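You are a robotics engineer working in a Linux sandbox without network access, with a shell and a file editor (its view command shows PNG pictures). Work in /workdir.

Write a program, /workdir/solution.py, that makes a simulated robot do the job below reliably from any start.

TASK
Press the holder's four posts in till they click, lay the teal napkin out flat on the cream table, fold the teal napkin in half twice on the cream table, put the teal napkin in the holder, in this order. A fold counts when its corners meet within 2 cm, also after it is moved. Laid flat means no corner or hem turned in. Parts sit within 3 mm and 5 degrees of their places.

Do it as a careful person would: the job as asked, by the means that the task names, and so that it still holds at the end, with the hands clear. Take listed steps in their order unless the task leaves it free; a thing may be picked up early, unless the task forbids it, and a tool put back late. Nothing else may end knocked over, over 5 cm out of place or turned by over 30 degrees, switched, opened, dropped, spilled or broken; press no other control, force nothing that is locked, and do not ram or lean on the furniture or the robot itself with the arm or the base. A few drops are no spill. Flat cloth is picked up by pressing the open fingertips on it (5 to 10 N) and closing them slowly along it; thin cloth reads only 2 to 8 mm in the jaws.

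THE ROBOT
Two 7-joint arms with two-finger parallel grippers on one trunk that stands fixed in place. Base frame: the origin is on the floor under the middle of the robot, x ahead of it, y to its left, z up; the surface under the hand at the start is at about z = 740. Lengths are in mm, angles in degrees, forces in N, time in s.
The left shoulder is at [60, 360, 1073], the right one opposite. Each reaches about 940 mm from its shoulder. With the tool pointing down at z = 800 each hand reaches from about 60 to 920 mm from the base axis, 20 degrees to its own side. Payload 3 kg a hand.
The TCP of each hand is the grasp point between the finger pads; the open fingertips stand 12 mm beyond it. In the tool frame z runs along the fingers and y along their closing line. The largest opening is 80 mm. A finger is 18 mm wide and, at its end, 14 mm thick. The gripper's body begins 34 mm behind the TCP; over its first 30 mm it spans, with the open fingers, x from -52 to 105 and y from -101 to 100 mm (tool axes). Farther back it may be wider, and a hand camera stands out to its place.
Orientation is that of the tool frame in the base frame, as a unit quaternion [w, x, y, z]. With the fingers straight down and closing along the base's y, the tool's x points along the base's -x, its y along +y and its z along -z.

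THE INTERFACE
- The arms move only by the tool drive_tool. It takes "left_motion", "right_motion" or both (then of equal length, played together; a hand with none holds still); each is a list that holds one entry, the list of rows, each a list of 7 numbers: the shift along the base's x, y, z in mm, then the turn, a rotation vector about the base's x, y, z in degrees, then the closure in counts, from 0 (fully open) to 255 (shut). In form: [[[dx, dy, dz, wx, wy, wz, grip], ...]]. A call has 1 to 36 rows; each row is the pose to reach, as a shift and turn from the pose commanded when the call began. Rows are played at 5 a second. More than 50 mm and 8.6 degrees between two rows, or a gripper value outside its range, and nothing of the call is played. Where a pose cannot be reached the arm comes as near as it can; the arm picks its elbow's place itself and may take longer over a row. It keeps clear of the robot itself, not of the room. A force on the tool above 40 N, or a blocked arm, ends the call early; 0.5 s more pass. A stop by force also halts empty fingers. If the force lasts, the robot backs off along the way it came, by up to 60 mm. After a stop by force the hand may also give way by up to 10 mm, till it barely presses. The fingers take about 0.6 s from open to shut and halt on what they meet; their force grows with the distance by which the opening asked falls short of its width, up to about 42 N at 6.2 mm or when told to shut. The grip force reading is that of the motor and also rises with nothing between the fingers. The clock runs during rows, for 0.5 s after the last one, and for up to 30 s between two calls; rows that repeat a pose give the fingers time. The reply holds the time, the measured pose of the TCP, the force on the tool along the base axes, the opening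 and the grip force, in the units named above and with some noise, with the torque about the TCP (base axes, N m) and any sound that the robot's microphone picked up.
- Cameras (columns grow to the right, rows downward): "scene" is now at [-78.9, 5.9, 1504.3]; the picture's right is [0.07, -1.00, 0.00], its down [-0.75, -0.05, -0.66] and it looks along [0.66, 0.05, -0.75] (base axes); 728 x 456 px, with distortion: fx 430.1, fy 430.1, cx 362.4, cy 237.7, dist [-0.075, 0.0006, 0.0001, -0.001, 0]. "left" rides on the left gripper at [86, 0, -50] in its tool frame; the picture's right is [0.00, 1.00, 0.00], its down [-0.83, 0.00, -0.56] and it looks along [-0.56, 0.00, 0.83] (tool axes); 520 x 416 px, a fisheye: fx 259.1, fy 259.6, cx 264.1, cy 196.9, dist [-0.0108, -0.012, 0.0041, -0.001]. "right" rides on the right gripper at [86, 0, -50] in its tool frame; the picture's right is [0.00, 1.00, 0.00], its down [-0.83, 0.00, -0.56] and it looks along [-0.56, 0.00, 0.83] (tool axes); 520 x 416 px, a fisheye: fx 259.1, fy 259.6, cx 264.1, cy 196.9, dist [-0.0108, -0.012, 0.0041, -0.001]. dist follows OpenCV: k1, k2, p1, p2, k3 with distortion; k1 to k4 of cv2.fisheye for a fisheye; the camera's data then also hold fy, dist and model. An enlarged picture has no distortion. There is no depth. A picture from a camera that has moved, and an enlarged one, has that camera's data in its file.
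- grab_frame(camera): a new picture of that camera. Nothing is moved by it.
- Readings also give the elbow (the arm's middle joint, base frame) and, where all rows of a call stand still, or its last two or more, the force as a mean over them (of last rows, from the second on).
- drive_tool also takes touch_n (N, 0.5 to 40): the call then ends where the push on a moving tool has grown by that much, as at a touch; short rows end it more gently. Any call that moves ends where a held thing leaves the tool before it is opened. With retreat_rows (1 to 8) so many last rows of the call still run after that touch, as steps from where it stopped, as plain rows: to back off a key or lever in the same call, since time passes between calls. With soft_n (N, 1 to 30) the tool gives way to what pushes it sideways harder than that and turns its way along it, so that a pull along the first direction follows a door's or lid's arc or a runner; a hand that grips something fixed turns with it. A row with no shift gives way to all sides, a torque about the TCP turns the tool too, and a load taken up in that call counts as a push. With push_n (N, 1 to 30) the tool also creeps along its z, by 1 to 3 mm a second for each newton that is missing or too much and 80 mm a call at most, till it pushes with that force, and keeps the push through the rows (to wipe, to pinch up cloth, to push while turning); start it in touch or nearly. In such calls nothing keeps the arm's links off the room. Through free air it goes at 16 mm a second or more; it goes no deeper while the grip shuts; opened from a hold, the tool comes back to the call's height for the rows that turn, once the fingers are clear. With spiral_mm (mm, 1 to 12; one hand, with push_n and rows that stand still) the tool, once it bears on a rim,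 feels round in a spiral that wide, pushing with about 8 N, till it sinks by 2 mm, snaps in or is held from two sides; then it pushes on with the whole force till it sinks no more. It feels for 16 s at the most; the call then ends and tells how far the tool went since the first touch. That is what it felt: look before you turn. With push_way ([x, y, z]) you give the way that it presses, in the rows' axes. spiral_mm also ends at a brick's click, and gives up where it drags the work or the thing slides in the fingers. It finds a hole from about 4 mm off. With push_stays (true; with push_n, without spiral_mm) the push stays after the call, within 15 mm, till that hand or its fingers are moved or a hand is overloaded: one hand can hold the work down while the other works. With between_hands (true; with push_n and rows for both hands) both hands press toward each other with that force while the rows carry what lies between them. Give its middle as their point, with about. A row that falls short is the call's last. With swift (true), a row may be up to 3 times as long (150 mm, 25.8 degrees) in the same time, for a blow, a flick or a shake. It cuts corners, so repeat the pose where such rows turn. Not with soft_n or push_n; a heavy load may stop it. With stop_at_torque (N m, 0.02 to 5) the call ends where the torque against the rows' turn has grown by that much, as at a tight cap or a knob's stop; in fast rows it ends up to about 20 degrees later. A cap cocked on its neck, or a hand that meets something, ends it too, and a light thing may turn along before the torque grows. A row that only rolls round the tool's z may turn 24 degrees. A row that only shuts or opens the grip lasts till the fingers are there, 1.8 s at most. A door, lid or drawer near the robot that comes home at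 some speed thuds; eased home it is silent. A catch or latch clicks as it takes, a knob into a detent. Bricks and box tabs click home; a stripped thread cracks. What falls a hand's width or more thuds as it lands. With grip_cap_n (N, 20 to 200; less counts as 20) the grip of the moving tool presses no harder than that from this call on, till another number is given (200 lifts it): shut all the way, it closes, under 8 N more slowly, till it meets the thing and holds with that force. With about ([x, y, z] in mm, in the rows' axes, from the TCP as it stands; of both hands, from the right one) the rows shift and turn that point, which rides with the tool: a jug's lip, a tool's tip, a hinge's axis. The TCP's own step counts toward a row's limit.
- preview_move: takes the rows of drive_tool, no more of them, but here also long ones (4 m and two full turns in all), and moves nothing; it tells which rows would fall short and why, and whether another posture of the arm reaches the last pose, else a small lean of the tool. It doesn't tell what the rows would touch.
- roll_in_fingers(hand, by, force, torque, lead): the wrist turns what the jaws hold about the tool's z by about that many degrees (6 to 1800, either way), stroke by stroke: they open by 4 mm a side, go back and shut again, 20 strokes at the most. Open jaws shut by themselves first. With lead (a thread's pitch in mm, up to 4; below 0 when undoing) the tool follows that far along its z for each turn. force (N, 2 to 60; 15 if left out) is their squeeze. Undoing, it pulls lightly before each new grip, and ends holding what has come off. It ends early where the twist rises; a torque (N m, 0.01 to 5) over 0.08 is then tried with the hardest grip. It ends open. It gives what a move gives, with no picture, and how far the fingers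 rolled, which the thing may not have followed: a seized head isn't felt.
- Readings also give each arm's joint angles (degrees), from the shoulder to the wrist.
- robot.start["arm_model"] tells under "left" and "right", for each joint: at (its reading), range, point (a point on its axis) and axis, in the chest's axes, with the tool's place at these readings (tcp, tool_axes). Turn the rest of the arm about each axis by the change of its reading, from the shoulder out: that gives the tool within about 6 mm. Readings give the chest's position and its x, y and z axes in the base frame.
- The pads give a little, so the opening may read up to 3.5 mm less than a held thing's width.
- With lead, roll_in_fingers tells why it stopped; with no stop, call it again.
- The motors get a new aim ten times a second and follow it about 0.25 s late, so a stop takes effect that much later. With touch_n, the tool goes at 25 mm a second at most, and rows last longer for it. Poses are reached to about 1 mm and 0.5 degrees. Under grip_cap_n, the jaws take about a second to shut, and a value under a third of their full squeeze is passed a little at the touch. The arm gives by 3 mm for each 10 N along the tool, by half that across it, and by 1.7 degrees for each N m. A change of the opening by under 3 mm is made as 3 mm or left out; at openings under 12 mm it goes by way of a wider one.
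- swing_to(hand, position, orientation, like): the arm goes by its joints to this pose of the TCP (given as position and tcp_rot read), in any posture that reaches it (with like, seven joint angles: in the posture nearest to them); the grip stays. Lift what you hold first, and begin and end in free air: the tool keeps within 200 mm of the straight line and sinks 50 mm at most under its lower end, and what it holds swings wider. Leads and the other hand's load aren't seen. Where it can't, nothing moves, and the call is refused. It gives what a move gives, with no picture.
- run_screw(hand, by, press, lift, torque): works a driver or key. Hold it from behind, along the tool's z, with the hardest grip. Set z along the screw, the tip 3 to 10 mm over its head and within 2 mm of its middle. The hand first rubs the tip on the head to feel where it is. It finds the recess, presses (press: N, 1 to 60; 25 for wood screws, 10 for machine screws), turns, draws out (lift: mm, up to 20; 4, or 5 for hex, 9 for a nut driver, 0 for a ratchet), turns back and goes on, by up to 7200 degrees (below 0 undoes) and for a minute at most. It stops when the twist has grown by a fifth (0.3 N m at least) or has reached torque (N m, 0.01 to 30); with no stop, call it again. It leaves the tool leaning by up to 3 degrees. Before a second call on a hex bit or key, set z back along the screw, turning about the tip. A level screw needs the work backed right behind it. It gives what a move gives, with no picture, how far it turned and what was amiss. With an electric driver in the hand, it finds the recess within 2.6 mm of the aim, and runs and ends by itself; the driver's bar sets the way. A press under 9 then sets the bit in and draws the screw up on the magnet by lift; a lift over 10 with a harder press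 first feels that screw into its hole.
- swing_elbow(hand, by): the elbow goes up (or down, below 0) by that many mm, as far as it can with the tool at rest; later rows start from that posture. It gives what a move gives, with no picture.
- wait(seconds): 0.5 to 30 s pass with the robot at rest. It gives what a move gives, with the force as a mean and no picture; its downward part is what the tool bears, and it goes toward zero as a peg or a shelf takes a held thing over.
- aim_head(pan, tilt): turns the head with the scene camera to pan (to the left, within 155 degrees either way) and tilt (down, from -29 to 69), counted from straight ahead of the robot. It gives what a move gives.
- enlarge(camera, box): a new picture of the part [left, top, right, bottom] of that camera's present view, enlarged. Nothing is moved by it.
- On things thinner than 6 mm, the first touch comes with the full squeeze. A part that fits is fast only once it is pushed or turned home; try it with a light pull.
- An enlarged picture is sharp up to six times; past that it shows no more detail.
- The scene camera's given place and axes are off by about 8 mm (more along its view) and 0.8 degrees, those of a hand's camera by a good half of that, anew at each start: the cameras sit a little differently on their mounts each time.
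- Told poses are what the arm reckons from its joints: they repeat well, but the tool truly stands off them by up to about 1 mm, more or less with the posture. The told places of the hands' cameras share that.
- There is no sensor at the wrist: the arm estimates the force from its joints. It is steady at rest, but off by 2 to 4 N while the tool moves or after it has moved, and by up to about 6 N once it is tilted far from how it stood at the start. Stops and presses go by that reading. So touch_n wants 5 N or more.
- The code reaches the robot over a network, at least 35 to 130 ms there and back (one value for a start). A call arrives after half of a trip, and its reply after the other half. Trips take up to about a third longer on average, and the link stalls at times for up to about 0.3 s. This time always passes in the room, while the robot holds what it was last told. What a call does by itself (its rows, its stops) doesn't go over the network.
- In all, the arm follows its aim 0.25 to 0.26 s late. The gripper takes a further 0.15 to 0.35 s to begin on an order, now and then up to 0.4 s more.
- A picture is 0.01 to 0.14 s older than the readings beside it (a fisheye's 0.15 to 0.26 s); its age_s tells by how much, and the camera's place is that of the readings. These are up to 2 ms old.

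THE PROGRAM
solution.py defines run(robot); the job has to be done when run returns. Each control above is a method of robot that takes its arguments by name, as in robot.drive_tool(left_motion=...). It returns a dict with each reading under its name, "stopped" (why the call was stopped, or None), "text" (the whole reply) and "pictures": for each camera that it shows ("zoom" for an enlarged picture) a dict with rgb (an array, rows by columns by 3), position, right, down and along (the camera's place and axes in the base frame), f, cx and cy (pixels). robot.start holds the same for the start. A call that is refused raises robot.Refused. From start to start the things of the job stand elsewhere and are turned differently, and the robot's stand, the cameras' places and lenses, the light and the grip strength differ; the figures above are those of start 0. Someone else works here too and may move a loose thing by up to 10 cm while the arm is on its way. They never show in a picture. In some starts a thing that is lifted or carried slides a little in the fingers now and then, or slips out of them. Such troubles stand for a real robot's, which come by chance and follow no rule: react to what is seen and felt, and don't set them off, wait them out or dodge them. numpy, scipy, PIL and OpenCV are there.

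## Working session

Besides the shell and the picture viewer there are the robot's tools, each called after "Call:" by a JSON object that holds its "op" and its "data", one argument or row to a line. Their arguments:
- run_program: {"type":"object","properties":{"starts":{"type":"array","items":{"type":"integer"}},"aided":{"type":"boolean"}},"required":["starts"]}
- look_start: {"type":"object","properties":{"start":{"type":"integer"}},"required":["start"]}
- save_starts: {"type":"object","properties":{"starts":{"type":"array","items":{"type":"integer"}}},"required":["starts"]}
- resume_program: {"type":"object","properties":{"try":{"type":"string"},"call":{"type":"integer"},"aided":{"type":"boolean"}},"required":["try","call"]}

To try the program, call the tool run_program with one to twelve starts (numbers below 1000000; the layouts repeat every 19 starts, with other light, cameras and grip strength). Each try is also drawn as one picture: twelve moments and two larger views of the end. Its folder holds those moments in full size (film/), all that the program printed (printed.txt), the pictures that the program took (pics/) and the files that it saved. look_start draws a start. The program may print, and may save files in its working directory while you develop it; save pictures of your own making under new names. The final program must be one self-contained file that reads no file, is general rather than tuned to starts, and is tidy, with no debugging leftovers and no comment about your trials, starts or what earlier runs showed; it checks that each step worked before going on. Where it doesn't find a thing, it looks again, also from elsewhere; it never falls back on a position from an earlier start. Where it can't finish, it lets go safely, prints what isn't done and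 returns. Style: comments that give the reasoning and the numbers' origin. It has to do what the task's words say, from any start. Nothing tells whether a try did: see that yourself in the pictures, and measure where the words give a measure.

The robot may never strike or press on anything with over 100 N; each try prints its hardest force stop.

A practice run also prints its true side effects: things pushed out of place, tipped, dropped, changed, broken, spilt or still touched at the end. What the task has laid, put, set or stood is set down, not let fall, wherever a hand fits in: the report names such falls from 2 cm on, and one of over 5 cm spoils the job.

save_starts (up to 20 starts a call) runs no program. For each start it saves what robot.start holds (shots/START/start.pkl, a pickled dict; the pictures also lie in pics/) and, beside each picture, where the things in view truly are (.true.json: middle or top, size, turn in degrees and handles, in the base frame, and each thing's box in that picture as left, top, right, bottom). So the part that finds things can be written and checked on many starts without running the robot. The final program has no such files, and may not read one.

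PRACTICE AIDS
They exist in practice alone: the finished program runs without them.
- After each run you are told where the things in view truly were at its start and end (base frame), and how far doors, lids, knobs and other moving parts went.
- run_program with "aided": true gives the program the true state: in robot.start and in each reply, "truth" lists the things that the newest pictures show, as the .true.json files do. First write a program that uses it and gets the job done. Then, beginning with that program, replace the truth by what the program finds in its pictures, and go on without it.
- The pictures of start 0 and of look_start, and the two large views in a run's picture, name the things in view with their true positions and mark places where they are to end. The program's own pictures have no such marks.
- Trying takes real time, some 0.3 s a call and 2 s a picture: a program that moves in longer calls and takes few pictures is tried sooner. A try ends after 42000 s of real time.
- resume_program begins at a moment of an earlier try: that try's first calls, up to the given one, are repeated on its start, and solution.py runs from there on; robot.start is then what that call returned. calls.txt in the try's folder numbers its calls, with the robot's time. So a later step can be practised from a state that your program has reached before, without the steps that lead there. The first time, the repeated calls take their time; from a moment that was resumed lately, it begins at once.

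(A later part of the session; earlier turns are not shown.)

View /workdir/v/a.png

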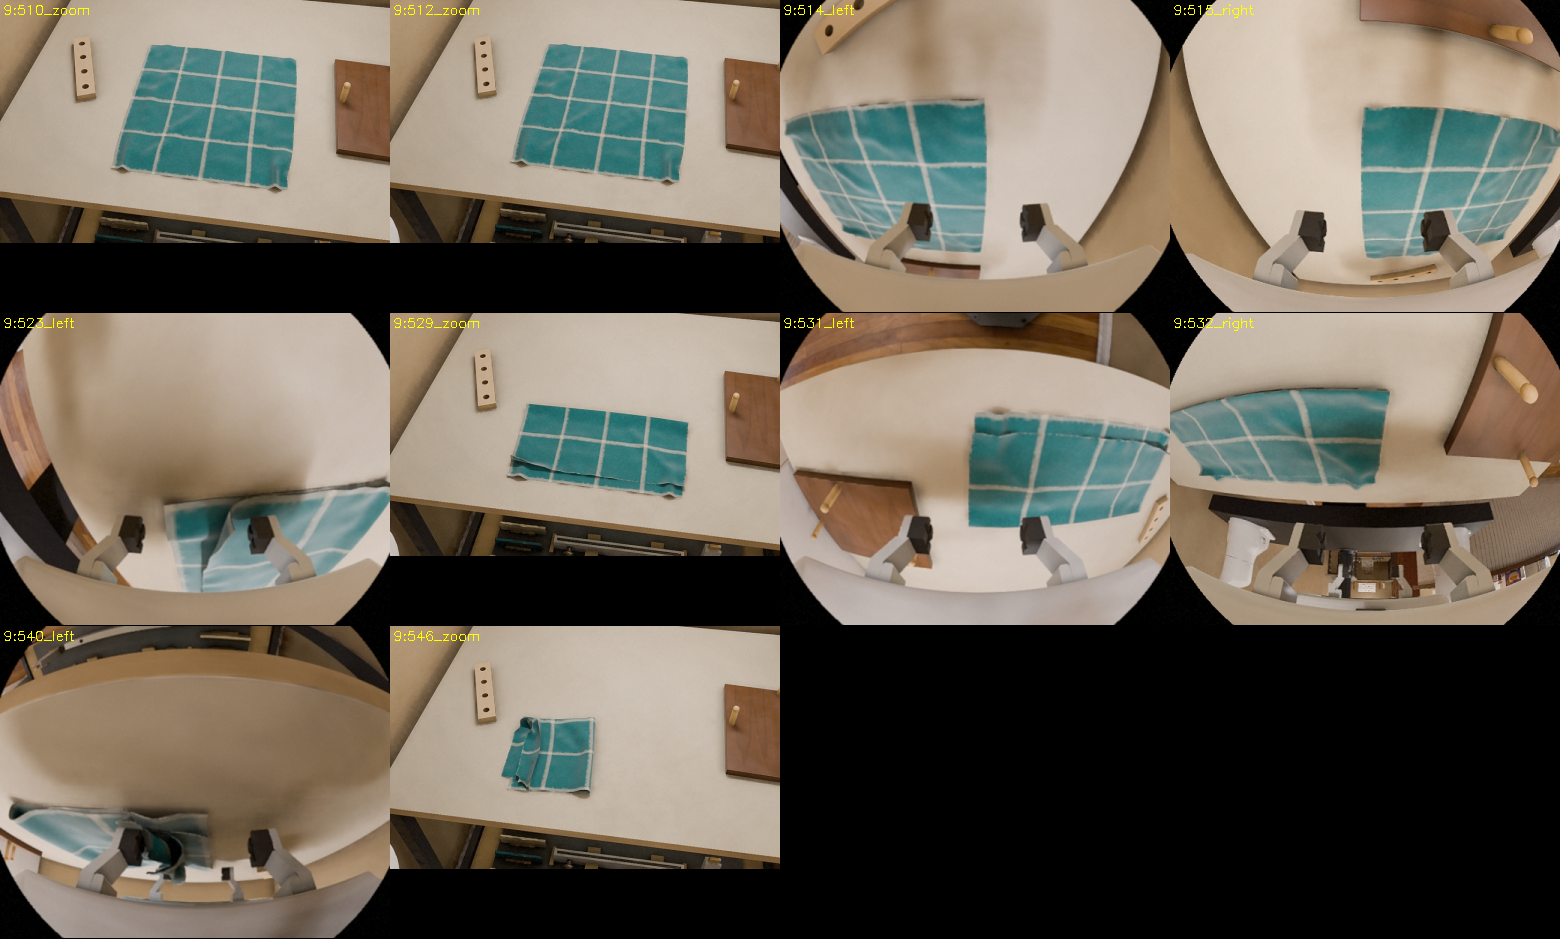

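```bash
cd /workdir; cat > /tmp/t7.py <<'E'
import sys; sys.path.insert(0,'/workdir/src')
from dev import *
m=load_mod()
S=pickle.load(open('/workdir/runs/030_start9/seen.pkl','rb'))
C=np.array(S[0]['truth']['own_corners'])
ims=[]
for i,k in ((0,0),(0,2),(0,3),(1,3),(2,2)):
    s=S[i]; v=m.View(s['picture'],s['mount']); ch=m.Chart(C[k,:2]+ (C.mean(0)-C[k])[:2]*.25,75.,.5)
    im=np.clip(255*(v.sample(ch.grid(742))/255.)**.8,0,255).astype(np.uint8).copy()
    cv2.circle(im,tuple(map(int,ch.cells(C[k]))),3,(255,0,0),-1); ims.append(im)
sheet(ims,5)
np.set_printoptions(precision=2)
for i,name,p0,d in ((0,'head far',(700,110),(1,0)),(1,'left far',(700,205),(1,0)),(1,'left left',(720,193),(0,1)),(2,'right right',(720,-50),(0,-1)),(0,'head near',(460,115),(-1,0)),(0,'head left',(630,190),(0,1)),(0,'head right',(630,-45),(0,-1)),(1,'line',(740,205),(-1,0))):
    s=S[i]; v=m.View(s['picture'],s['mount']); t=m.tints(v,s['cream'])
    st=np.arange(50,78,2.5); P=np.array(p0)+st[None,:,None]*np.array(d)+np.arange(-8,9)[:,None,None]*np.array(d)[::-1]
    a=v.sample(np.dstack([P,np.full(P.shape[:2],742)]),t).mean(0)
    print(name,(P[8,0]),'..',P[8,-1]); print('  ',(a[:,0]*100).astype(int),(a[:,2]*100).astype(int))
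E
python3 /tmp/t7.py
```

```text
head far [750. 110.] .. [777.5 110. ]
   [-75 -75 -76 -78 -79 -81 -80 -73 -47 -17  -5  -1] [-41 -41 -41 -41 -42 -43 -43 -44 -37 -10   6   5]
left far [750. 205.] .. [777.5 205. ]
   [-92 -94 -94 -95 -95 -96 -86 -34  -2   0   0   0] [-41 -40 -38 -39 -40 -40 -40 -27  -3   0   2   6]
left left [720. 243.] .. [720.  270.5]
   [-131 -130 -119  -62  -13   -4    3    8    7    7    8    7] [-76 -77 -78 -65 -35 -33 -42 -33 -26 -22 -22 -22]
right right [ 720. -100.] .. [ 720.  -127.5]
   [-127 -129 -131 -132 -134 -109  -29    2    3    3    3    3] [-60 -60 -60 -61 -64 -66 -42   5   7   8   7   7]
head near [410. 115.] .. [382.5 115. ]
   [-106  -91  -48  -14   -6    0    2    0    0    0    0    0] [-59 -58 -47 -19 -15 -31 -13  -2   0   0   0   0]
head left [630. 240.] .. [630.  267.5]
   [-71 -70 -60 -36 -14  -7  -3   0   0   0   0   0] [-47 -47 -47 -38 -17 -13  -7  -1   0   0   1   0]
head right [630. -95.] .. [ 630.  -122.5]
   [-76 -78 -78 -79 -80 -79 -63 -24  -3   0  -1  -1] [-41 -41 -44 -45 -44 -45 -43 -23   2   3   6   6]
line [690. 205.] .. [662.5 205. ]
   [-110 -110  -74  -25  -11   -9  -25  -86 -128 -131 -131 -129] [-54 -55 -48 -22 -12 -10 -20 -50 -54 -54 -54 -54]
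```

View /workdir/v/a.png

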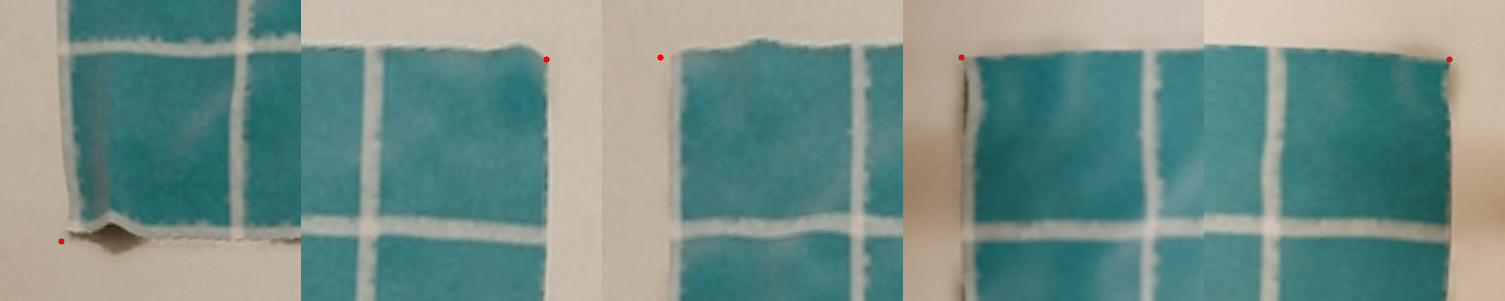

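```bash
cd /workdir; cat > src/z11.py <<'E'
def crease(n,pinches,middle,angle):
    half=NAPKIN/2; H=n.hands
    def route(hold):
        lay=n.lay_way(hold,middle+(half/2-20)*heading(angle),angle,half-5); start=middle-(half/2+145)*heading(angle)
        return [hold.poses(hold.middle+t*(start-hold.middle),TOUCH_Z+half+20,hold.angle+t*(angle-hold.angle)) for t in (0,.25,.5,.75,1)]+lay
    plan=H.plan(pinches,route)
    if plan is None or not H.hover(pinches,plan[1]): log('no plan',plan); return False
    if not H.pinch(plan[1]): H.let_go(iron=True); return False
    [n.rig.look(h) for h in HANDS]
    way=route(Hold(H.poses())); H.carry(way[:5],120,rest=4); log(' hang',devtruth(n.rig,'teal napkin')); n.rig.look('scene')
    H.carry(way[5:],110); H.let_go(dict.fromkeys(HANDS,pinches['left'].jaws/2*heading(angle))); return True
J1,OFF,J2,P2=64,5,68,10
def run(robot):
    room=Room(robot); restore(room); n=Napkin(room); n.find_lane(); rig=room.rig
    C=corners(rig)[:,:2]; s=sorted(C,key=lambda c:-c[1]); a,b=(s[0]+s[1])/2,(s[2]+s[3])/2; u=unit(a-b); b=a-368*u
    crease(n,{'left':Pinch(a-9*u+(OFF,0),angle_of(u),J1),'right':Pinch(b+9*u+(OFF,0),angle_of(u),J1)},np.array([580.,n.lane-5]),-45.)
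    o=n.see('fold1'); C=corners(rig)[:,:2]; hem=C.mean(0); u=heading(o.box[2]-90)
    crease(n,{'left':Pinch(hem+16*u,angle_of(u),J2,push=P2),'right':Pinch(hem+164*u,angle_of(u),J2,push=P2)},np.array([600.,150]),0.)
    n.see('fold2')
E
python3 src/build.py z11.py state=016_start9
```

```text
1683 lines
```

Call:
{"op": "resume_program", "data": {
  "try": "runs/020_start9",
  "call": 451,
  "aided": true
}}

```text
start 9: the program ran to its end; ended at 863 s after 38 calls; force stops 0; side effects: none; picture: runs/031_start9/film.png
truly, at the start (base frame, mm): napkin holder middle [627.0, -216.0, 749.0], turned -7.0 degrees; beech post middle [588.0, 363.0, 778.0], turned -69.0 degrees; beech post middle [634.0, 382.0, 778.0], turned -69.0 degrees; beech post middle [681.0, 400.0, 778.0], turned -69.0 degrees; beech post middle [727.0, 418.0, 778.0], turned -69.0 degrees; teal napkin middle [584.0, 126.0, 763.0], its own corners [[520.0, 113.0, 741.0], [644.0, 35.0, 742.0], [511.0, 170.0, 769.0], [506.0, 239.0, 741.0]], 17% lying open; cream table top [670.0, 20.0, 740.0], turned -90.0 degrees; holder top [627.0, -216.0, 758.0], turned -7.0 degrees; drilled block middle [658.0, 391.0, 749.0], turned -69.0 degrees
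truly, at the end (base frame, mm): napkin holder middle [621.0, -335.0, 749.0], turned -3.0 degrees; beech post middle [615.0, -457.0, 779.0], turned -163.0 degrees; beech post middle [743.0, -341.0, 779.0], turned -154.0 degrees; beech post middle [500.0, -329.0, 779.0], turned -118.0 degrees; beech post middle [627.0, -213.0, 779.0], turned -163.0 degrees; teal napkin middle [614.0, 153.0, 745.0], its own corners [[551.0, 261.0, 741.0], [527.0, 250.0, 741.0], [508.0, 217.0, 743.0], [514.0, 211.0, 741.0]], 27% lying open; cream table top [670.0, 20.0, 740.0], turned -90.0 degrees; holder top [621.0, -335.0, 758.0], turned -3.0 degrees; drink can ring pull middle [603.0, -623.0, 1024.0], turned to -0.0 degrees (shut 0.0, open 100.0); drink can middle [598.0, -620.0, 968.0], turned -120.0 degrees
truly, parts that move: drink can ring pull turns from 0 (shut) to 100 (open) degrees: -0 at the start, -0 to -0 on the way, -0 at the end
```

```bash
cd /workdir; src/lg.sh runs/031_start9 1,30 330; grep -c ELBOW runs/031_start9/log.txt; python3 src/sheet.py 031_start9 4 390 left right zoom
```

```text
 pinch <[585.9 246.5 752. ] yaw -90> <[ 583.5 -103.5 753.9] yaw 90 lean [ -0.1 -15. ]> z [753.8 755.9] F [6. 6.2] w [2.2, 8.4] t 797.2
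 hang [([[559, 390, 794], [292, 136, 774], [297, 113, 790], [560, 363, 794]], 0.12, 966)]
SEE fold1 (([588.4, 80.1, 42.9]), 383, 200, (0.923), [C[781 136], C[671 261], t[402 28], t[ 525 -107]]) [([[671, 280, 743], [392, 34, 741], [397, 5, 743], [665, 269, 741]], 0.52, 757)] t 819
 pinch <[542.1 135.3 752. ] yaw -47> <[642.8 26.8 752. ] yaw 133> z [754.3 754.1] F [11.8 8.7] w [2.9, 2.5] t 841.4
 hang [([[372, 253, 792], [349, 251, 795], [364, 218, 774], [367, 207, 772]], 0.06, 972)]
SEE fold2 (([619.3, 152.5, 1.2]), 214, 199, (0.911), [C[711 247], t[545 242], t[516 200], t[534 70], t[597 58], t[648 58], C[717 77]]) [([[551, 261, 741], [527, 250, 741], [508, 217, 743], [514, 211, 741]], 0.27, 767)] t 862.9
0
7 pictures
```

View /workdir/v/a.png

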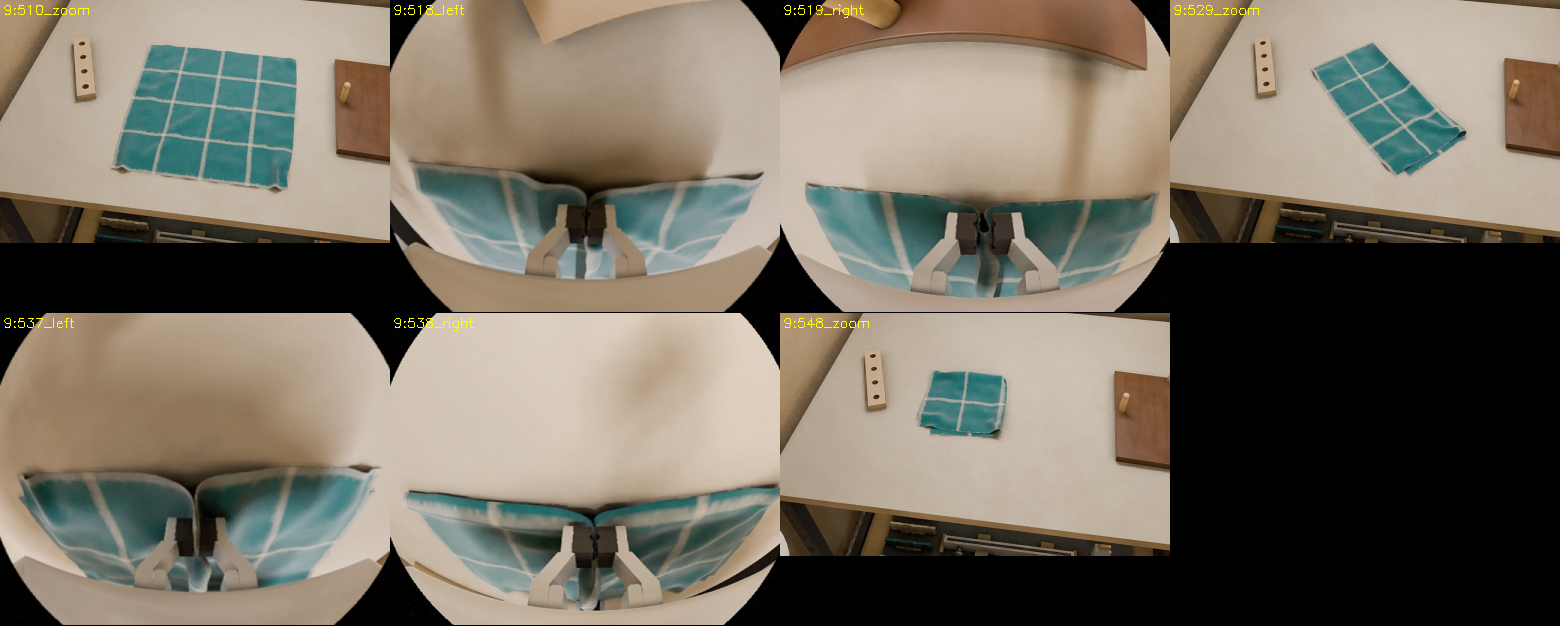

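```bash
cd /workdir; wc -l src/*.py; cat src/a_core.py
```

```text
   336 src/a_core.py
   287 src/b_vision.py
    63 src/base0.py
    20 src/build.py
   266 src/c_room.py
   371 src/d_posts.py
    34 src/dev.py
    85 src/e_shape.py
   180 src/f_cloth.py
   106 src/g_napkin.py
    13 src/layouts.py
    28 src/sheet.py
    26 src/x1.py
    31 src/x2.py
     8 src/x3.py
    24 src/x4.py
    15 src/z1.py
    19 src/z10.py
    19 src/z11.py
    93 src/z2.py
    74 src/z3.py
    47 src/z4.py
    63 src/z5.py
    53 src/z6.py
    45 src/z6h.py
    55 src/z7.py
     3 src/z8.py
    19 src/z9.py
    14 src/zdev.py
  2397 total
import itertools
import math

import cv2
import numpy as np
from scipy import ndimage, optimize
from scipy.spatial.transform import Rotation
import time, pickle, json  # DEV
np.set_printoptions(precision=1, suppress=True, linewidth=200)  # DEV
def log(*a): open("log.txt", "a").write(" ".join(str(x) for x in a) + "\n")  # DEV

# Lengths are in mm, angles in degrees, forces in N; places are in the base frame.

# ---- The robot, from its description ----
HANDS = ("left", "right")
OTHER = {"left": "right", "right": "left"}
SIDE = {"left": 1.0, "right": -1.0}
SHOULDER = {"left": np.array([60.0, 360.0, 1073.0]), "right": np.array([60.0, -360.0, 1073.0])}
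DOWN = np.diag([-1.0, 1.0, -1.0])   # fingers down, hand camera toward the robot
UP = np.array([0.0, 0.0, 1.0])
FULL_OPEN = 80.0
TIP = 12.0                          # the fingertips stand this far beyond the TCP
WRIST_BACK, WRIST_OFF = 207.0, 88.0  # the wrist's middle from the TCP (arm model)
ARM_MAX, ARM_MIN = 690.0, 245.0     # shoulder to wrist: 719 stretched, 225 folded, less a margin
ROLL_RANGE = {"left": (-195.0, 105.0), "right": (-105.0, 195.0)}  # last joint, less 14 degrees
MAX_ROWS = 36

TABLE_Z = 740.0


class Trouble(Exception):
    """A step has failed in a way that trying again does not mend."""


# ---- Geometry ----

def unit(v):
    v = np.asarray(v, float)
    return v / max(np.linalg.norm(v), 1e-9)


def heading(deg):
    """The level unit vector at that angle from the base's x."""
    return np.array([math.cos(math.radians(deg)), math.sin(math.radians(deg))])


def angle_of(v):
    return math.degrees(math.atan2(v[1], v[0]))


def wrap(deg, period=360.0):
    return (deg + period / 2) % period - period / 2


def left_of(v):
    return np.array([-v[1], v[0]])


def at(xy, z):
    return np.array([xy[0], xy[1], z], float)


def dist(a, b):
    return float(np.linalg.norm(np.asarray(a, float) - np.asarray(b, float)))


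def placed(points, pose):
    """Points of a thing's own plane in the base frame; its pose is (x, y, angle)."""
    u = heading(pose[2])
    return np.asarray(pose[:2]) + np.asarray(points, float) @ np.array([u, left_of(u)])


def rectangle(length, width):
    return np.array([[-1, -1], [1, -1], [1, 1], [-1, 1]]) * [length / 2, width / 2]


class Pose:
    """A tool pose: the TCP, a yaw about the vertical and a lean.

    At yaw 0 the hand camera looks along +x and the jaws close along y. The
    lean is a level vector: the fingers point that way by its length in degrees.
    Blending these numbers never winds the wrist the long way round.
    """

    def __init__(self, p, yaw=0.0, lean=(0.0, 0.0)):
        self.p, self.yaw, self.lean = np.array(p, float), float(yaw), np.array(lean, float)

    @property
    def rot(self):
        swing = Rotation.from_rotvec([self.lean[1], -self.lean[0], 0.0], degrees=True)
        return (swing * Rotation.from_euler("z", self.yaw, degrees=True)).as_matrix() @ DOWN

    def moved(self, shift):
        return Pose(self.p + shift, self.yaw, self.lean)

    @property
    def tilt(self):
        return float(self.lean @ heading(self.yaw))

    def at_height(self, z):
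        return Pose(at(self.p, z), self.yaw, self.lean)

    def blend(self, other, t):
        return Pose(self.p + t * (other.p - self.p), self.yaw + t * (other.yaw - self.yaw),
                    self.lean + t * (other.lean - self.lean))
    def __repr__(self): return f"<{self.p} yaw {self.yaw:.0f} lean {self.lean}>"  # DEV


def tilted(p, yaw, tilt):
    """A pose tilted about the jaws' closing line, so both fingertips stay level; above 0 the camera dips."""
    return Pose(p, yaw, tilt * heading(yaw))


def bearing(hand, p):
    """The direction from that hand's shoulder to a place."""
    return angle_of(np.asarray(p)[:2] - SHOULDER[hand][:2])


def wrist_of(hand, pose):
    z = pose.rot[:, 2]
    flange = pose.p - WRIST_BACK * z
    # The wrist's middle lies beside the tool's axis, toward the forearm, which comes from above.
    back = SHOULDER[hand] + 150.0 * UP - flange
    return flange + WRIST_OFF * unit(back - (back @ z) * z)


def stretch(hand, pose):
    return dist(wrist_of(hand, pose), SHOULDER[hand])


def reaches(hand, pose, spare=0.0):
    low, high = ROLL_RANGE[hand]
    return (ARM_MIN + spare <= stretch(hand, pose) <= ARM_MAX - spare
            and low <= pose.yaw - bearing(hand, pose.p) <= high)


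# ---- Cameras ----

class View:
    """A picture with its camera's place, corrected by a mount error (turn, shift in its axes)."""

    def __init__(self, picture, error=np.zeros(6)):
        self.picture, self.rgb = picture, picture["rgb"]
        told = np.array([picture["right"], picture["down"], picture["along"]], float).T
        told = Rotation.from_matrix(told).as_matrix()
        self.axes = told @ Rotation.from_rotvec(error[:3], degrees=True).as_matrix()
        self.eye = np.asarray(picture["position"], float) + told @ error[3:]
        self.focal = np.array([picture["f"], picture.get("fy", picture["f"])])
        self.middle = np.array([picture["cx"], picture["cy"]])
        self.size = np.array(self.rgb.shape[1::-1])

    def project(self, points):
        """The pixels of points (any shape ending in 3)."""
        c = (np.asarray(points, float) - self.eye) @ self.axes
        k, model = self.picture.get("dist"), self.picture.get("model")
        if model == "fisheye":
            r = np.maximum(np.hypot(c[..., 0], c[..., 1]), 1e-9)
            t = np.arctan2(r, c[..., 2])
            bent = t * (1 + k[0] * t ** 2 + k[1] * t ** 4 + k[2] * t ** 6 + k[3] * t ** 8)
            xy = c[..., :2] * (np.where(t < 1.5, bent, 9.0) / r)[..., None]
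        else:
            xy = c[..., :2] / np.maximum(c[..., 2:], 1.0)
            if model == "radial":
                x, y = np.clip(xy[..., 0], -1.5, 1.5), np.clip(xy[..., 1], -1.5, 1.5)
                r2 = x * x + y * y
                gain = 1 + k[0] * r2 + k[1] * r2 ** 2 + k[4] * r2 ** 3
                xy = np.stack([x * gain + 2 * k[2] * x * y + k[3] * (r2 + 2 * x * x),
                               y * gain + k[2] * (r2 + 2 * y * y) + 2 * k[3] * x * y], -1)
        return xy * self.focal + self.middle

    def rays(self, pixels):
        """Unit directions in the base frame through pixels (n by 2)."""
        xy = (np.asarray(pixels, float).reshape(-1, 1, 2) - self.middle) / self.focal
        k, model = self.picture.get("dist"), self.picture.get("model")
        if model == "fisheye":
            xy = cv2.fisheye.undistortPoints(xy, np.eye(3), np.asarray(k, float))
        elif model == "radial":
            xy = cv2.undistortPoints(xy, np.eye(3), np.asarray(k, float))
        d = np.c_[xy.reshape(-1, 2), np.ones(len(xy))] @ self.axes.T
        return d / np.linalg.norm(d, axis=1, keepdims=True)

    def on_level(self, pixels, z):
        """Where the rays through pixels meet the level plane at height z (n by 2)."""
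        d = self.rays(pixels)
        return (self.eye + d * ((z - self.eye[2]) / np.minimum(d[:, 2], -1e-3))[:, None])[:, :2]

    def sample(self, points, image=None):
        """The picture's values at points (rows by columns by 3); 0 outside the picture."""
        uv = self.project(points).astype(np.float32)
        return cv2.remap(self.rgb if image is None else image, uv[..., 0], uv[..., 1], cv2.INTER_LINEAR)


class Chart:
    """A level map seen from above, with x up and y to the left, `step` mm to a cell."""

    def __init__(self, centre, half, step):
        self.step = step
        self.origin = np.asarray(centre[:2], float) + half
        self.shape = tuple(np.round(np.ones(2) * 2 * half / step).astype(int) + 1)

    def places(self, cells):
        return self.origin - np.asarray(cells, float)[..., ::-1] * self.step

    def cells(self, places):
        """(column, row) of places."""
        return ((self.origin - np.asarray(places, float)[..., :2]) / self.step)[..., ::-1]

    def grid(self, z):
        rows, cols = np.indices(self.shape)
        return np.dstack([self.places(np.dstack([cols, rows])), np.full(self.shape, float(z))])

    def mask(self, polygon):
        out = np.zeros(self.shape, np.uint8)
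        cv2.fillPoly(out, [np.round(self.cells(polygon) * 16).astype(np.int32)], 1, shift=4)
        return out > 0


# ---- The robot's calls ----

class Rig:
    """Keeps the latest readings and turns poses into rows."""

    def __init__(self, robot):
        self.robot = robot
        self.now = dict(robot.start)
        self.opening = {h: self.width(h) if self.width(h) > 16 else 0.0 for h in HANDS}
        self.mount = {c: np.zeros(6) for c in ("scene",) + HANDS}
        self.clicks = 0

    def note(self, reply):
        self.now.update(reply)
        self.clicks += "snap" in str(reply.get("heard"))
        if reply.get("heard"): log("      heard", reply["heard"], self.now["time_s"])  # DEV
        if self.now["left_elbow"][1] > 410: log("      ELBOW", self.now["left_elbow"], self.pose("left"), self.now["left_joint angles"])  # DEV
        return reply

    def width(self, hand):
        return self.now[hand + "_width"]

    def force(self, hand):
        return np.array(self.now[hand + "_wrist_force"], float)

    def rot(self, hand):
        w, x, y, z = self.now[hand + "_tcp_rot"]
        return Rotation.from_quat([x, y, z, w]).as_matrix()

    def pose(self, hand):
        rot, p = self.rot(hand), self.now[hand + "_position"]
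        z = rot[:, 2]
        lean = unit(z[:2]) * math.degrees(math.acos(np.clip(-z[2], -1, 1)))
        yaw = angle_of((Pose(p, 0.0, lean).rot @ DOWN).T @ -rot[:, 0])
        middle = bearing(hand, p) + np.mean(ROLL_RANGE[hand])
        return Pose(p, middle + wrap(yaw - middle), lean)

    def play(self, rows, **options):
        """Plays {hand: [(pose or None for 'stay', opening), ...]}; a stop ends it."""
        count = len(next(iter(rows.values())))
        base = {h: (self.pose(h).p, self.rot(h)) for h in rows}
        for first in range(0, count, MAX_ROWS):
            motions = {}
            for hand, steps in rows.items():
                p0, rot0 = base[hand]
                out = []
                for pose, opening in steps[first:first + MAX_ROWS]:
                    p, rot = (p0, rot0) if pose is None else (pose.p, pose.rot)
                    turn = Rotation.from_matrix(rot @ rot0.T).as_rotvec(degrees=True)
                    out.append([*map(float, p - p0), *map(float, turn),
                                int(round(255 * (1 - opening / FULL_OPEN)))])
                base[hand], self.opening[hand] = (p, rot), opening
                motions[hand + "_motion"] = [out]
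            reply = self.note(self.robot.drive_tool(**motions, **options))
            if reply["stopped"]:
                log("      stop:", reply["stopped"][:110], {h: self.pose(h) for h in rows})  # DEV
                break
        return reply

    def follow(self, ways, speed=200.0, opening=None, rest=0, **options):
        """Takes the hands through {hand: [poses]} together, starting and ending gently."""
        ways = {h: [self.pose(h)] + list(w) for h, w in ways.items()}
        legs = len(next(iter(ways.values()))) - 1
        # Each leg's length in rows: five rows a second, at most 45 mm and 7.5 degrees a row.
        spans = [max(max(dist(w[i].p, w[i + 1].p) / min(speed / 5, 45.0),
                         math.hypot(w[i + 1].yaw - w[i].yaw, dist(w[i].lean, w[i + 1].lean)) / 7.0, 1e-3)
                     for w in ways.values()) for i in range(legs)]
        marks = np.r_[0.0, np.cumsum(spans)]
        count = math.ceil(marks[-1]) + (1 if marks[-1] > 1.5 else 0)
        steps = np.ones(count)
        steps[[0, -1]] = 0.5
        times = np.interp(np.cumsum(steps) / steps.sum() * marks[-1], marks, np.arange(legs + 1))
        rows = {}
        for hand, way in ways.items():
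            gap = self.opening[hand] if opening is None else opening
            poses = [way[min(int(t), legs - 1)].blend(way[min(int(t), legs - 1) + 1], t - min(int(t), legs - 1))
                     for t in times]
            rows[hand] = [(pose, gap) for pose in poses + poses[-1:] * rest]
        return self.play(rows, **options)

    def go(self, goals, **options):
        return self.follow({h: [pose] for h, pose in goals.items()}, **options)

    def set_jaws(self, hands, opening, rows=1, rest=2, **options):
        """Takes the jaws to that opening in so many rows, with the hands at rest."""
        return self.play({h: [(None, w) for w in np.linspace(self.opening[h], opening, rows + 1)[1:]]
                          + [(None, opening)] * rest for h in hands}, **options)

    def swing(self, hand, pose, joints):
        """Goes to a pose by the joints, to the posture nearest to those angles; by rows if that is refused."""
        x, y, z, w = map(float, Rotation.from_matrix(pose.rot).as_quat())
        try:
            self.note(self.robot.swing_to(hand=hand, position=pose.p.tolist(), orientation=[w, x, y, z],
                                          like=[float(angle) for angle in joints]))
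        except self.robot.Refused:
            log("      swing refused")  # DEV
            self.go({hand: pose})

    def wait(self, seconds):
        return self.note(self.robot.wait(seconds=seconds))

    def look(self, camera):
        picture = self.note(self.robot.grab_frame(camera=camera))["pictures"][camera]
        return View(picture, self.mount[camera])

    def enlarge(self, view, points):
        """The part of the head's present view that holds these points, enlarged."""
        pixels = view.project(points)
        box = np.r_[np.maximum(pixels.min(0), 0), np.minimum(pixels.max(0), view.size - 1)]
        reply = self.note(self.robot.enlarge(camera="scene", box=[int(v) for v in box]))
        return View(reply["pictures"]["zoom"], self.mount["scene"])
# DEV<


def devtruth(rig, name):
    t = rig.now.get("truth") or []
    t = t["things"] if isinstance(t, dict) else t
    return [(x.get("centre"), x.get("tilt"), x.get("yaw")) if "own_corners" not in x else (np.array(x["own_corners"]).astype(int).tolist(), x["lies_open"], x["top_z"]) for x in t if x["name"] == name]
# DEV>
```

```bash
cd /workdir; cat src/e_shape.py src/f_cloth.py
```

```text
# ---- Making out the napkin ----

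NAPKIN = 372.0      # its side; pale lines part it into four by four cells
CELL = 83.0         # the teal of a cell
HEM = 5.0           # the pale border outside the teal


class Tip:
    """A point of the outline: its place, the way out from it, its opening angle, and whether it is a true corner."""

    def __init__(self, place, out, opening):
        self.place, self.out, self.opening, self.true = place, out, opening, False
    def __repr__(self): return f"{'C' if self.true else 't'}{self.place.astype(int)}"  # DEV


def teal_in(view, cream, grid):
    """Which points of a grid the view shows as teal: over about half of the napkin's own tint."""
    tint = view.sample(grid, tints(view, cream))[..., 0] * seen(view, grid)
    return tint < (min(-0.15, 0.45 * np.median(tint[tint < -0.15])) if np.any(tint < -0.15) else -0.15)


class Outline:
    """The napkin as one view shows it, taken to lie at one height."""

    def __init__(self, view, cream, table, level=TABLE_Z + 2):
        chart = self.chart = Chart(table, np.array([360.0, 510.0]), 1.5)
        self.level = level
        self.teal = teal_in(view, cream, chart.grid(level)) & chart.mask(placed(rectangle(*TABLE_SIZE), table))
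        # Closing by 14 mm bridges the pale lines.
        size = 2 * round(7 / chart.step) + 1
        whole = cv2.morphologyEx(self.teal.astype(np.uint8), cv2.MORPH_CLOSE,
                                 cv2.getStructuringElement(cv2.MORPH_ELLIPSE, (size, size)))
        contours = cv2.findContours(whole, cv2.RETR_EXTERNAL, cv2.CHAIN_APPROX_NONE)[0]
        contour = max(contours, key=cv2.contourArea, default=np.zeros((1, 1, 2), np.int32))
        self.area = cv2.contourArea(contour) * chart.step ** 2
        self.found = self.area > CELL ** 2
        if self.found:
            points = ndimage.gaussian_filter1d(chart.places(contour[:, 0]), 1.0, axis=0, mode="wrap")
            way = np.r_[0, np.cumsum(np.linalg.norm(np.roll(points, -1, 0) - points, axis=1))]
            marks = np.arange(0, way[-1], 2.0)
            self.points = np.transpose([np.interp(marks, way[:-1], column, period=way[-1]) for column in points.T])
            self.mask = chart.mask(self.points)
            self.middle = chart.places(np.argwhere(self.mask).mean(0)[::-1])
            self.tips = self.find_tips()
            self.mark_corners()
            middle, sides, angle = cv2.minAreaRect(self.points.astype(np.float32))
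            self.box = np.array([*middle, wrap(angle + 90 * (sides[0] < sides[1]), 180)])    # along its length
            self.length, self.width = max(sides) + 2 * HEM, min(sides) + 2 * HEM
            self.fill = self.area / np.prod(sides)

    def find_tips(self):
        """The outline's points, judged over 40 mm to each side."""
        back, ahead = np.roll(self.points, 20, 0) - self.points, np.roll(self.points, -20, 0) - self.points
        back, ahead = (v / np.linalg.norm(v, axis=1, keepdims=True) for v in (back, ahead))
        turn = np.degrees(np.arctan2(ahead[:, 0] * back[:, 1] - ahead[:, 1] * back[:, 0], np.sum(ahead * back, 1)))
        opening = (turn * np.sign(cv2.contourArea(self.points.astype(np.float32), True))) % 360
        sharp = (opening == ndimage.minimum_filter1d(opening, 25, mode="wrap")) & (opening < 150)
        return [Tip(self.points[i], unit(-back[i] - ahead[i]), opening[i]) for i in np.flatnonzero(sharp)]

    def mark_corners(self):
        """A true corner is the tip of a whole cell; a fold cuts its cells short."""
        labels, count = ndimage.label(ndimage.binary_erosion(self.teal & self.mask))
        for label in range(1, count + 1):
            cell = self.chart.places(np.argwhere(labels == label)[:, ::-1]).astype(np.float32)
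            if not 0.55 < len(cell) * (self.chart.step / CELL) ** 2 < 1.25:
                continue
            box = cv2.minAreaRect(cell)
            fill = len(cell) * self.chart.step ** 2 / np.prod(box[1])
            if fill < 0.72 or min(box[1]) < 0.7 * CELL or max(box[1]) > 1.2 * CELL:
                continue
            for tip in self.tips:
                for vertex in cv2.boxPoints(box):
                    out = unit(vertex - box[0])
                    if dist(vertex, tip.place) < 17 and tip.opening < 120 and out @ tip.out > 0.9:
                        tip.true, tip.out = True, out

    def shift_to(self, view, cream, place):
        """How far a closer view puts the cloth round that place from here, and how well the two then agree."""
        patch, wide = Chart(place, 90.0, 1.5), Chart(place, 111.0, 1.5)
        grid = patch.grid(self.level)
        close = (teal_in(view, cream, grid) - 0.5) * seen(view, grid)
        cells = self.chart.cells(wide.grid(0)).astype(np.float32)
        own = cv2.remap(self.teal.astype(np.float32), cells[..., 0], cells[..., 1], cv2.INTER_LINEAR) - 0.5
        _, best, _, cell = cv2.minMaxLoc(cv2.matchTemplate(own, close.astype(np.float32), cv2.TM_CCORR))
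        return patch.origin - wide.places(cell), best / max(np.sum(close ** 2), 1.0)
# ---- Handling cloth ----

PINCH_JAWS = 44.0           # narrower jaws raise no ridge in a cloth this stiff
PINCH_PUSH = 7.0
HOLDING = 0.9               # one layer reads about 1.8 in the jaws, empty ones up to 0.7
TOUCH_Z = TABLE_Z + TIP     # the TCP with the fingertips on the table
FINGER = (18.0, 14.0)       # a fingertip's width and thickness


class Pinch:
    """Where open jaws come down on the cloth, and the angle across which they close, give or take `slack`.

    With a sweep, the hand shifts that way as they close, so that one finger stands still and the other rakes.
    """

    def __init__(self, place, angle, jaws=PINCH_JAWS, sweep=(0.0, 0.0), slack=0, push=PINCH_PUSH):
        self.place, self.angle, self.jaws, self.slack, self.push = np.array(place), angle, jaws, slack, push
        self.sweep = np.array(sweep) * jaws / 2


class Hold:
    """The hands that hold the cloth, moving as one body; its angle is square to the line between them."""

    def __init__(self, poses):
        places = [pose.p[:2] for pose in poses.values()]
        self.middle, self.gap = np.mean(places, 0), dist(places[0], places[-1])
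        self.angle = wrap(angle_of(places[0] - places[-1]) - 90) if len(poses) == 2 else 0.0
        self.yaws = {hand: pose.yaw - self.angle for hand, pose in poses.items()}

    def poses(self, middle, z, angle):
        """The hands' poses there, leaning along that angle as little as their reach allows; or None."""
        ahead = heading(angle)
        for lean in (0, 8, -8, 16, -16, 24, -24, 32, 40, 48, 56):
            poses = {hand: Pose(at(middle + SIDE[hand] * self.gap / 2 * left_of(ahead), z), yaw + angle, lean * ahead)
                     for hand, yaw in self.yaws.items()}
            if all(reaches(hand, pose) for hand, pose in poses.items()):
                return poses
        return None


def dip(tilt):
    """How far under the TCP a tilted finger's lowest edge lies."""
    return TIP * math.cos(math.radians(tilt)) + FINGER[0] / 2 * math.sin(math.radians(abs(tilt)))


class Hands:
    """Pinches, carries and lets go of the napkin."""

    def __init__(self, room):
        self.room, self.rig = room, room.rig
        self.pinches = {}

    def footprint(self, pose, below=np.inf):
        """The outline from above of the hand's body, or of its part below that height."""
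        body = pose.p + HAND_BODY @ pose.rot.T
        return cv2.convexHull(np.vstack([body[body[:, 2] < below], pose.p])[:, :2].astype(np.float32))

    def clear(self, hand, pose, jaws=PINCH_JAWS):
        """Whether a hand may stand there: within reach, and off the walls, the block, the holder and its posts."""
        if not reaches(hand, pose) or self.room.wall_gap(pose) < 0:
            return False
        fingers = placed(rectangle(FINGER[0] + 8, jaws + 2 * FINGER[1] + 8), (*pose.p[:2], pose.yaw)).astype(np.float32)
        if pose.p[2] < HOLDER_Z + TIP + 4 and any(
                cv2.intersectConvexConvex(fingers, placed(rectangle(*size), where).astype(np.float32))[0] > 0
                for size, where in ((BLOCK_SIZE, self.room.block), ((HOLDER_SIDE,) * 2, self.room.holder))):
            return False
        top = POST_FOOT_Z + POST_LENGTH
        return pose.p[2] > top + TIP + 5 or all(
            cv2.pointPolygonTest(outline, tuple(map(float, post)), True) < -POST_RADIUS - 6
            for post in placed(HOLES, self.room.holder)
            for outline in (fingers, self.footprint(pose, np.inf if pose.p[2] < HOLDER_GRIP_Z - 8 else top + 3)))

    def apart(self, poses):
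        """Whether the hands keep 15 mm between them."""
        outlines = [self.footprint(pose) for pose in poses]
        return all(cv2.pointPolygonTest(one, tuple(map(float, p)), True) < -15
                   for one, other in itertools.permutations(outlines, 2)
                   for t in (0, 0.25, 0.5, 0.75) for p in (other + t * (np.roll(other, 1, 0) - other))[:, 0])

    def stances(self, hand, pinch):
        """(cost, pose) of the ways in which a hand can make that pinch."""
        out = []
        for turn in range(-pinch.slack, pinch.slack + 1, 15):
            for half in range(-2, 3):
                yaw = wrap(pinch.angle, 180) + turn + 180 * half
                poses = (tilted(at(pinch.place, self.room.level_at(pinch.place) + dip(tilt)), yaw, tilt)
                         for tilt in (0, 12, -15, 25, -28))
                pose = next((pose for pose in poses if self.clear(hand, pose, pinch.jaws)), None)
                if pose is not None:
                    out.append((abs(turn) + abs(pose.tilt) + 0.1 * abs(yaw - bearing(hand, pinch.place)), pose))
        return sorted(out, key=lambda option: option[0])[:10]

    def plan(self, pinches, route):
        """The best poses for {hand: pinch} from which `route` finds a way for the hold: (cost, poses), or None."""
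        options = itertools.product(*(self.stances(hand, pinch) for hand, pinch in pinches.items()))
        for option in sorted(options, key=lambda option: sum(cost for cost, _ in option)):
            poses = {hand: pose for hand, (_, pose) in zip(pinches, option)}
            if self.apart(poses.values()) and all(route(Hold(poses))):
                return sum(cost for cost, _ in option), poses
        return None

    def holds(self, hand):
        return self.rig.width(hand) > HOLDING

    def poses(self):
        return {hand: self.rig.pose(hand) for hand in self.pinches}

    def shift(self, by, **options):
        return self.rig.go({hand: pose.moved(by) for hand, pose in self.poses().items()}, **options)

    def hover(self, pinches, poses):
        """Takes the open hands to over their poses; False if they didn't get there."""
        self.pinches = pinches
        jaws = max(pinch.jaws for pinch in pinches.values())
        self.rig.follow({h: [pose.at_height(TRAVEL_Z + 30), pose.at_height(TRAVEL_Z)] for h, pose in poses.items()},
                        speed=225, opening=jaws, rest=1)
        for hand in poses:
            self.room.mind_elbow(hand)
        return all(dist(self.rig.pose(h).p, pose.at_height(TRAVEL_Z).p) < 8 for h, pose in poses.items())

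    def press(self, force):
        """Lets the hands creep down till they push with that force."""
        for _ in range(5):
            self.rig.play({h: [(None, self.rig.opening[h])] * 5 for h in self.pinches}, push_n=force, push_way=STRAIGHT_DOWN)
            if min(self.rig.force(hand)[2] for hand in self.pinches) > 0.7 * force:
                break

    def work_jaws(self, ends, shifts, rows, **options):
        """Takes each hand's jaws evenly to an opening while that hand shifts level."""
        steps = np.r_[np.linspace(0, 1, rows + 1)[1:], 1, 1]
        self.rig.play({h: [(pose.moved(at(t * shifts[h], 0)), (1 - t) * self.rig.opening[h] + t * ends[h]) for t in steps]
                       for h, pose in self.poses().items()}, **options)

    def pinch(self, poses):
        """From hovering, presses the fingers on the cloth, closes them and lifts a little; True if all hold."""
        push = max(pinch.push for pinch in self.pinches.values())
        self.rig.go({h: pose.moved(30 * UP) for h, pose in poses.items()}, speed=150)
        self.rig.go({h: pose.moved(10 * UP) for h, pose in poses.items()}, speed=40)
        self.press(push)
        z, f = [self.rig.pose(h).p[2] for h in poses], [self.rig.force(h)[2] for h in poses]  # DEV
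        self.work_jaws(dict.fromkeys(poses, 0.0), {h: pinch.sweep for h, pinch in self.pinches.items()}, 8,
                       push_n=push, push_way=STRAIGHT_DOWN)
        self.shift(15 * UP, speed=60)
        log("  pinch", *poses.values(), "z", np.array(z), "F", np.array(f), "w", [self.rig.width(h) for h in poses], "t", self.rig.now["time_s"])  # DEV
        return all(map(self.holds, poses))

    def carry(self, way, speed, rest=1):
        """Takes the hands through a list of {hand: pose}; True if they get to its end and still hold.

        A call ends early where a hand loses its hold or an elbow has to dodge, so it goes on from there.
        """
        for _ in range(4):
            way = [self.poses()] + list(way)
            reply = self.rig.follow({h: [poses[h] for poses in way[1:]] for h in self.pinches}, speed, rest=rest)
            now = self.poses()
            if all(dist(now[h].p, way[-1][h].p) < 8 for h in now):
                return all(map(self.holds, now))
            log("  short", now, [l for l in reply["text"].splitlines() if "out of reach" in l])  # DEV
            if max(np.linalg.norm(self.rig.force(hand)) for hand in now) > 25:
                break
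            detours = [sum(dist(a[h].p, now[h].p) + dist(now[h].p, b[h].p) - dist(a[h].p, b[h].p) for h in now)
                       for a, b in zip(way, way[1:])]
            way = way[int(np.argmin(detours)) + 1:]
        return False

    def let_go(self, shifts=None, iron=False):
        """Opens the jaws and rises. To iron, the fingers open pressed on the cloth, which draws the ridges out."""
        if iron:
            self.press(5)
        self.work_jaws({h: pinch.jaws for h, pinch in self.pinches.items()},
                       shifts or {h: -pinch.sweep for h, pinch in self.pinches.items()}, 6,
                       **(dict(push_n=5, push_way=STRAIGHT_DOWN) if iron else {}))
        self.shift(40 * UP, speed=80)
        self.rig.go({h: pose.at_height(max(pose.p[2], TRAVEL_Z + 55)) for h, pose in self.poses().items()})

    def unroll(self, ahead):
        """Opens the leading fingers wide, so that the edge which stands in the jaws can spring out flat."""
        self.work_jaws(dict.fromkeys(self.pinches, 64.0), dict.fromkeys(self.pinches, 36 * ahead), 5)
        log("  open", devtruth(self.rig, "teal napkin")); self.rig.look("left")  # DEV
        self.rig.follow({h: [pose.moved(at(14 * ahead, 14)), pose.moved(at(24 * ahead, 60))] for h, pose in self.poses().items()}, 60)
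```

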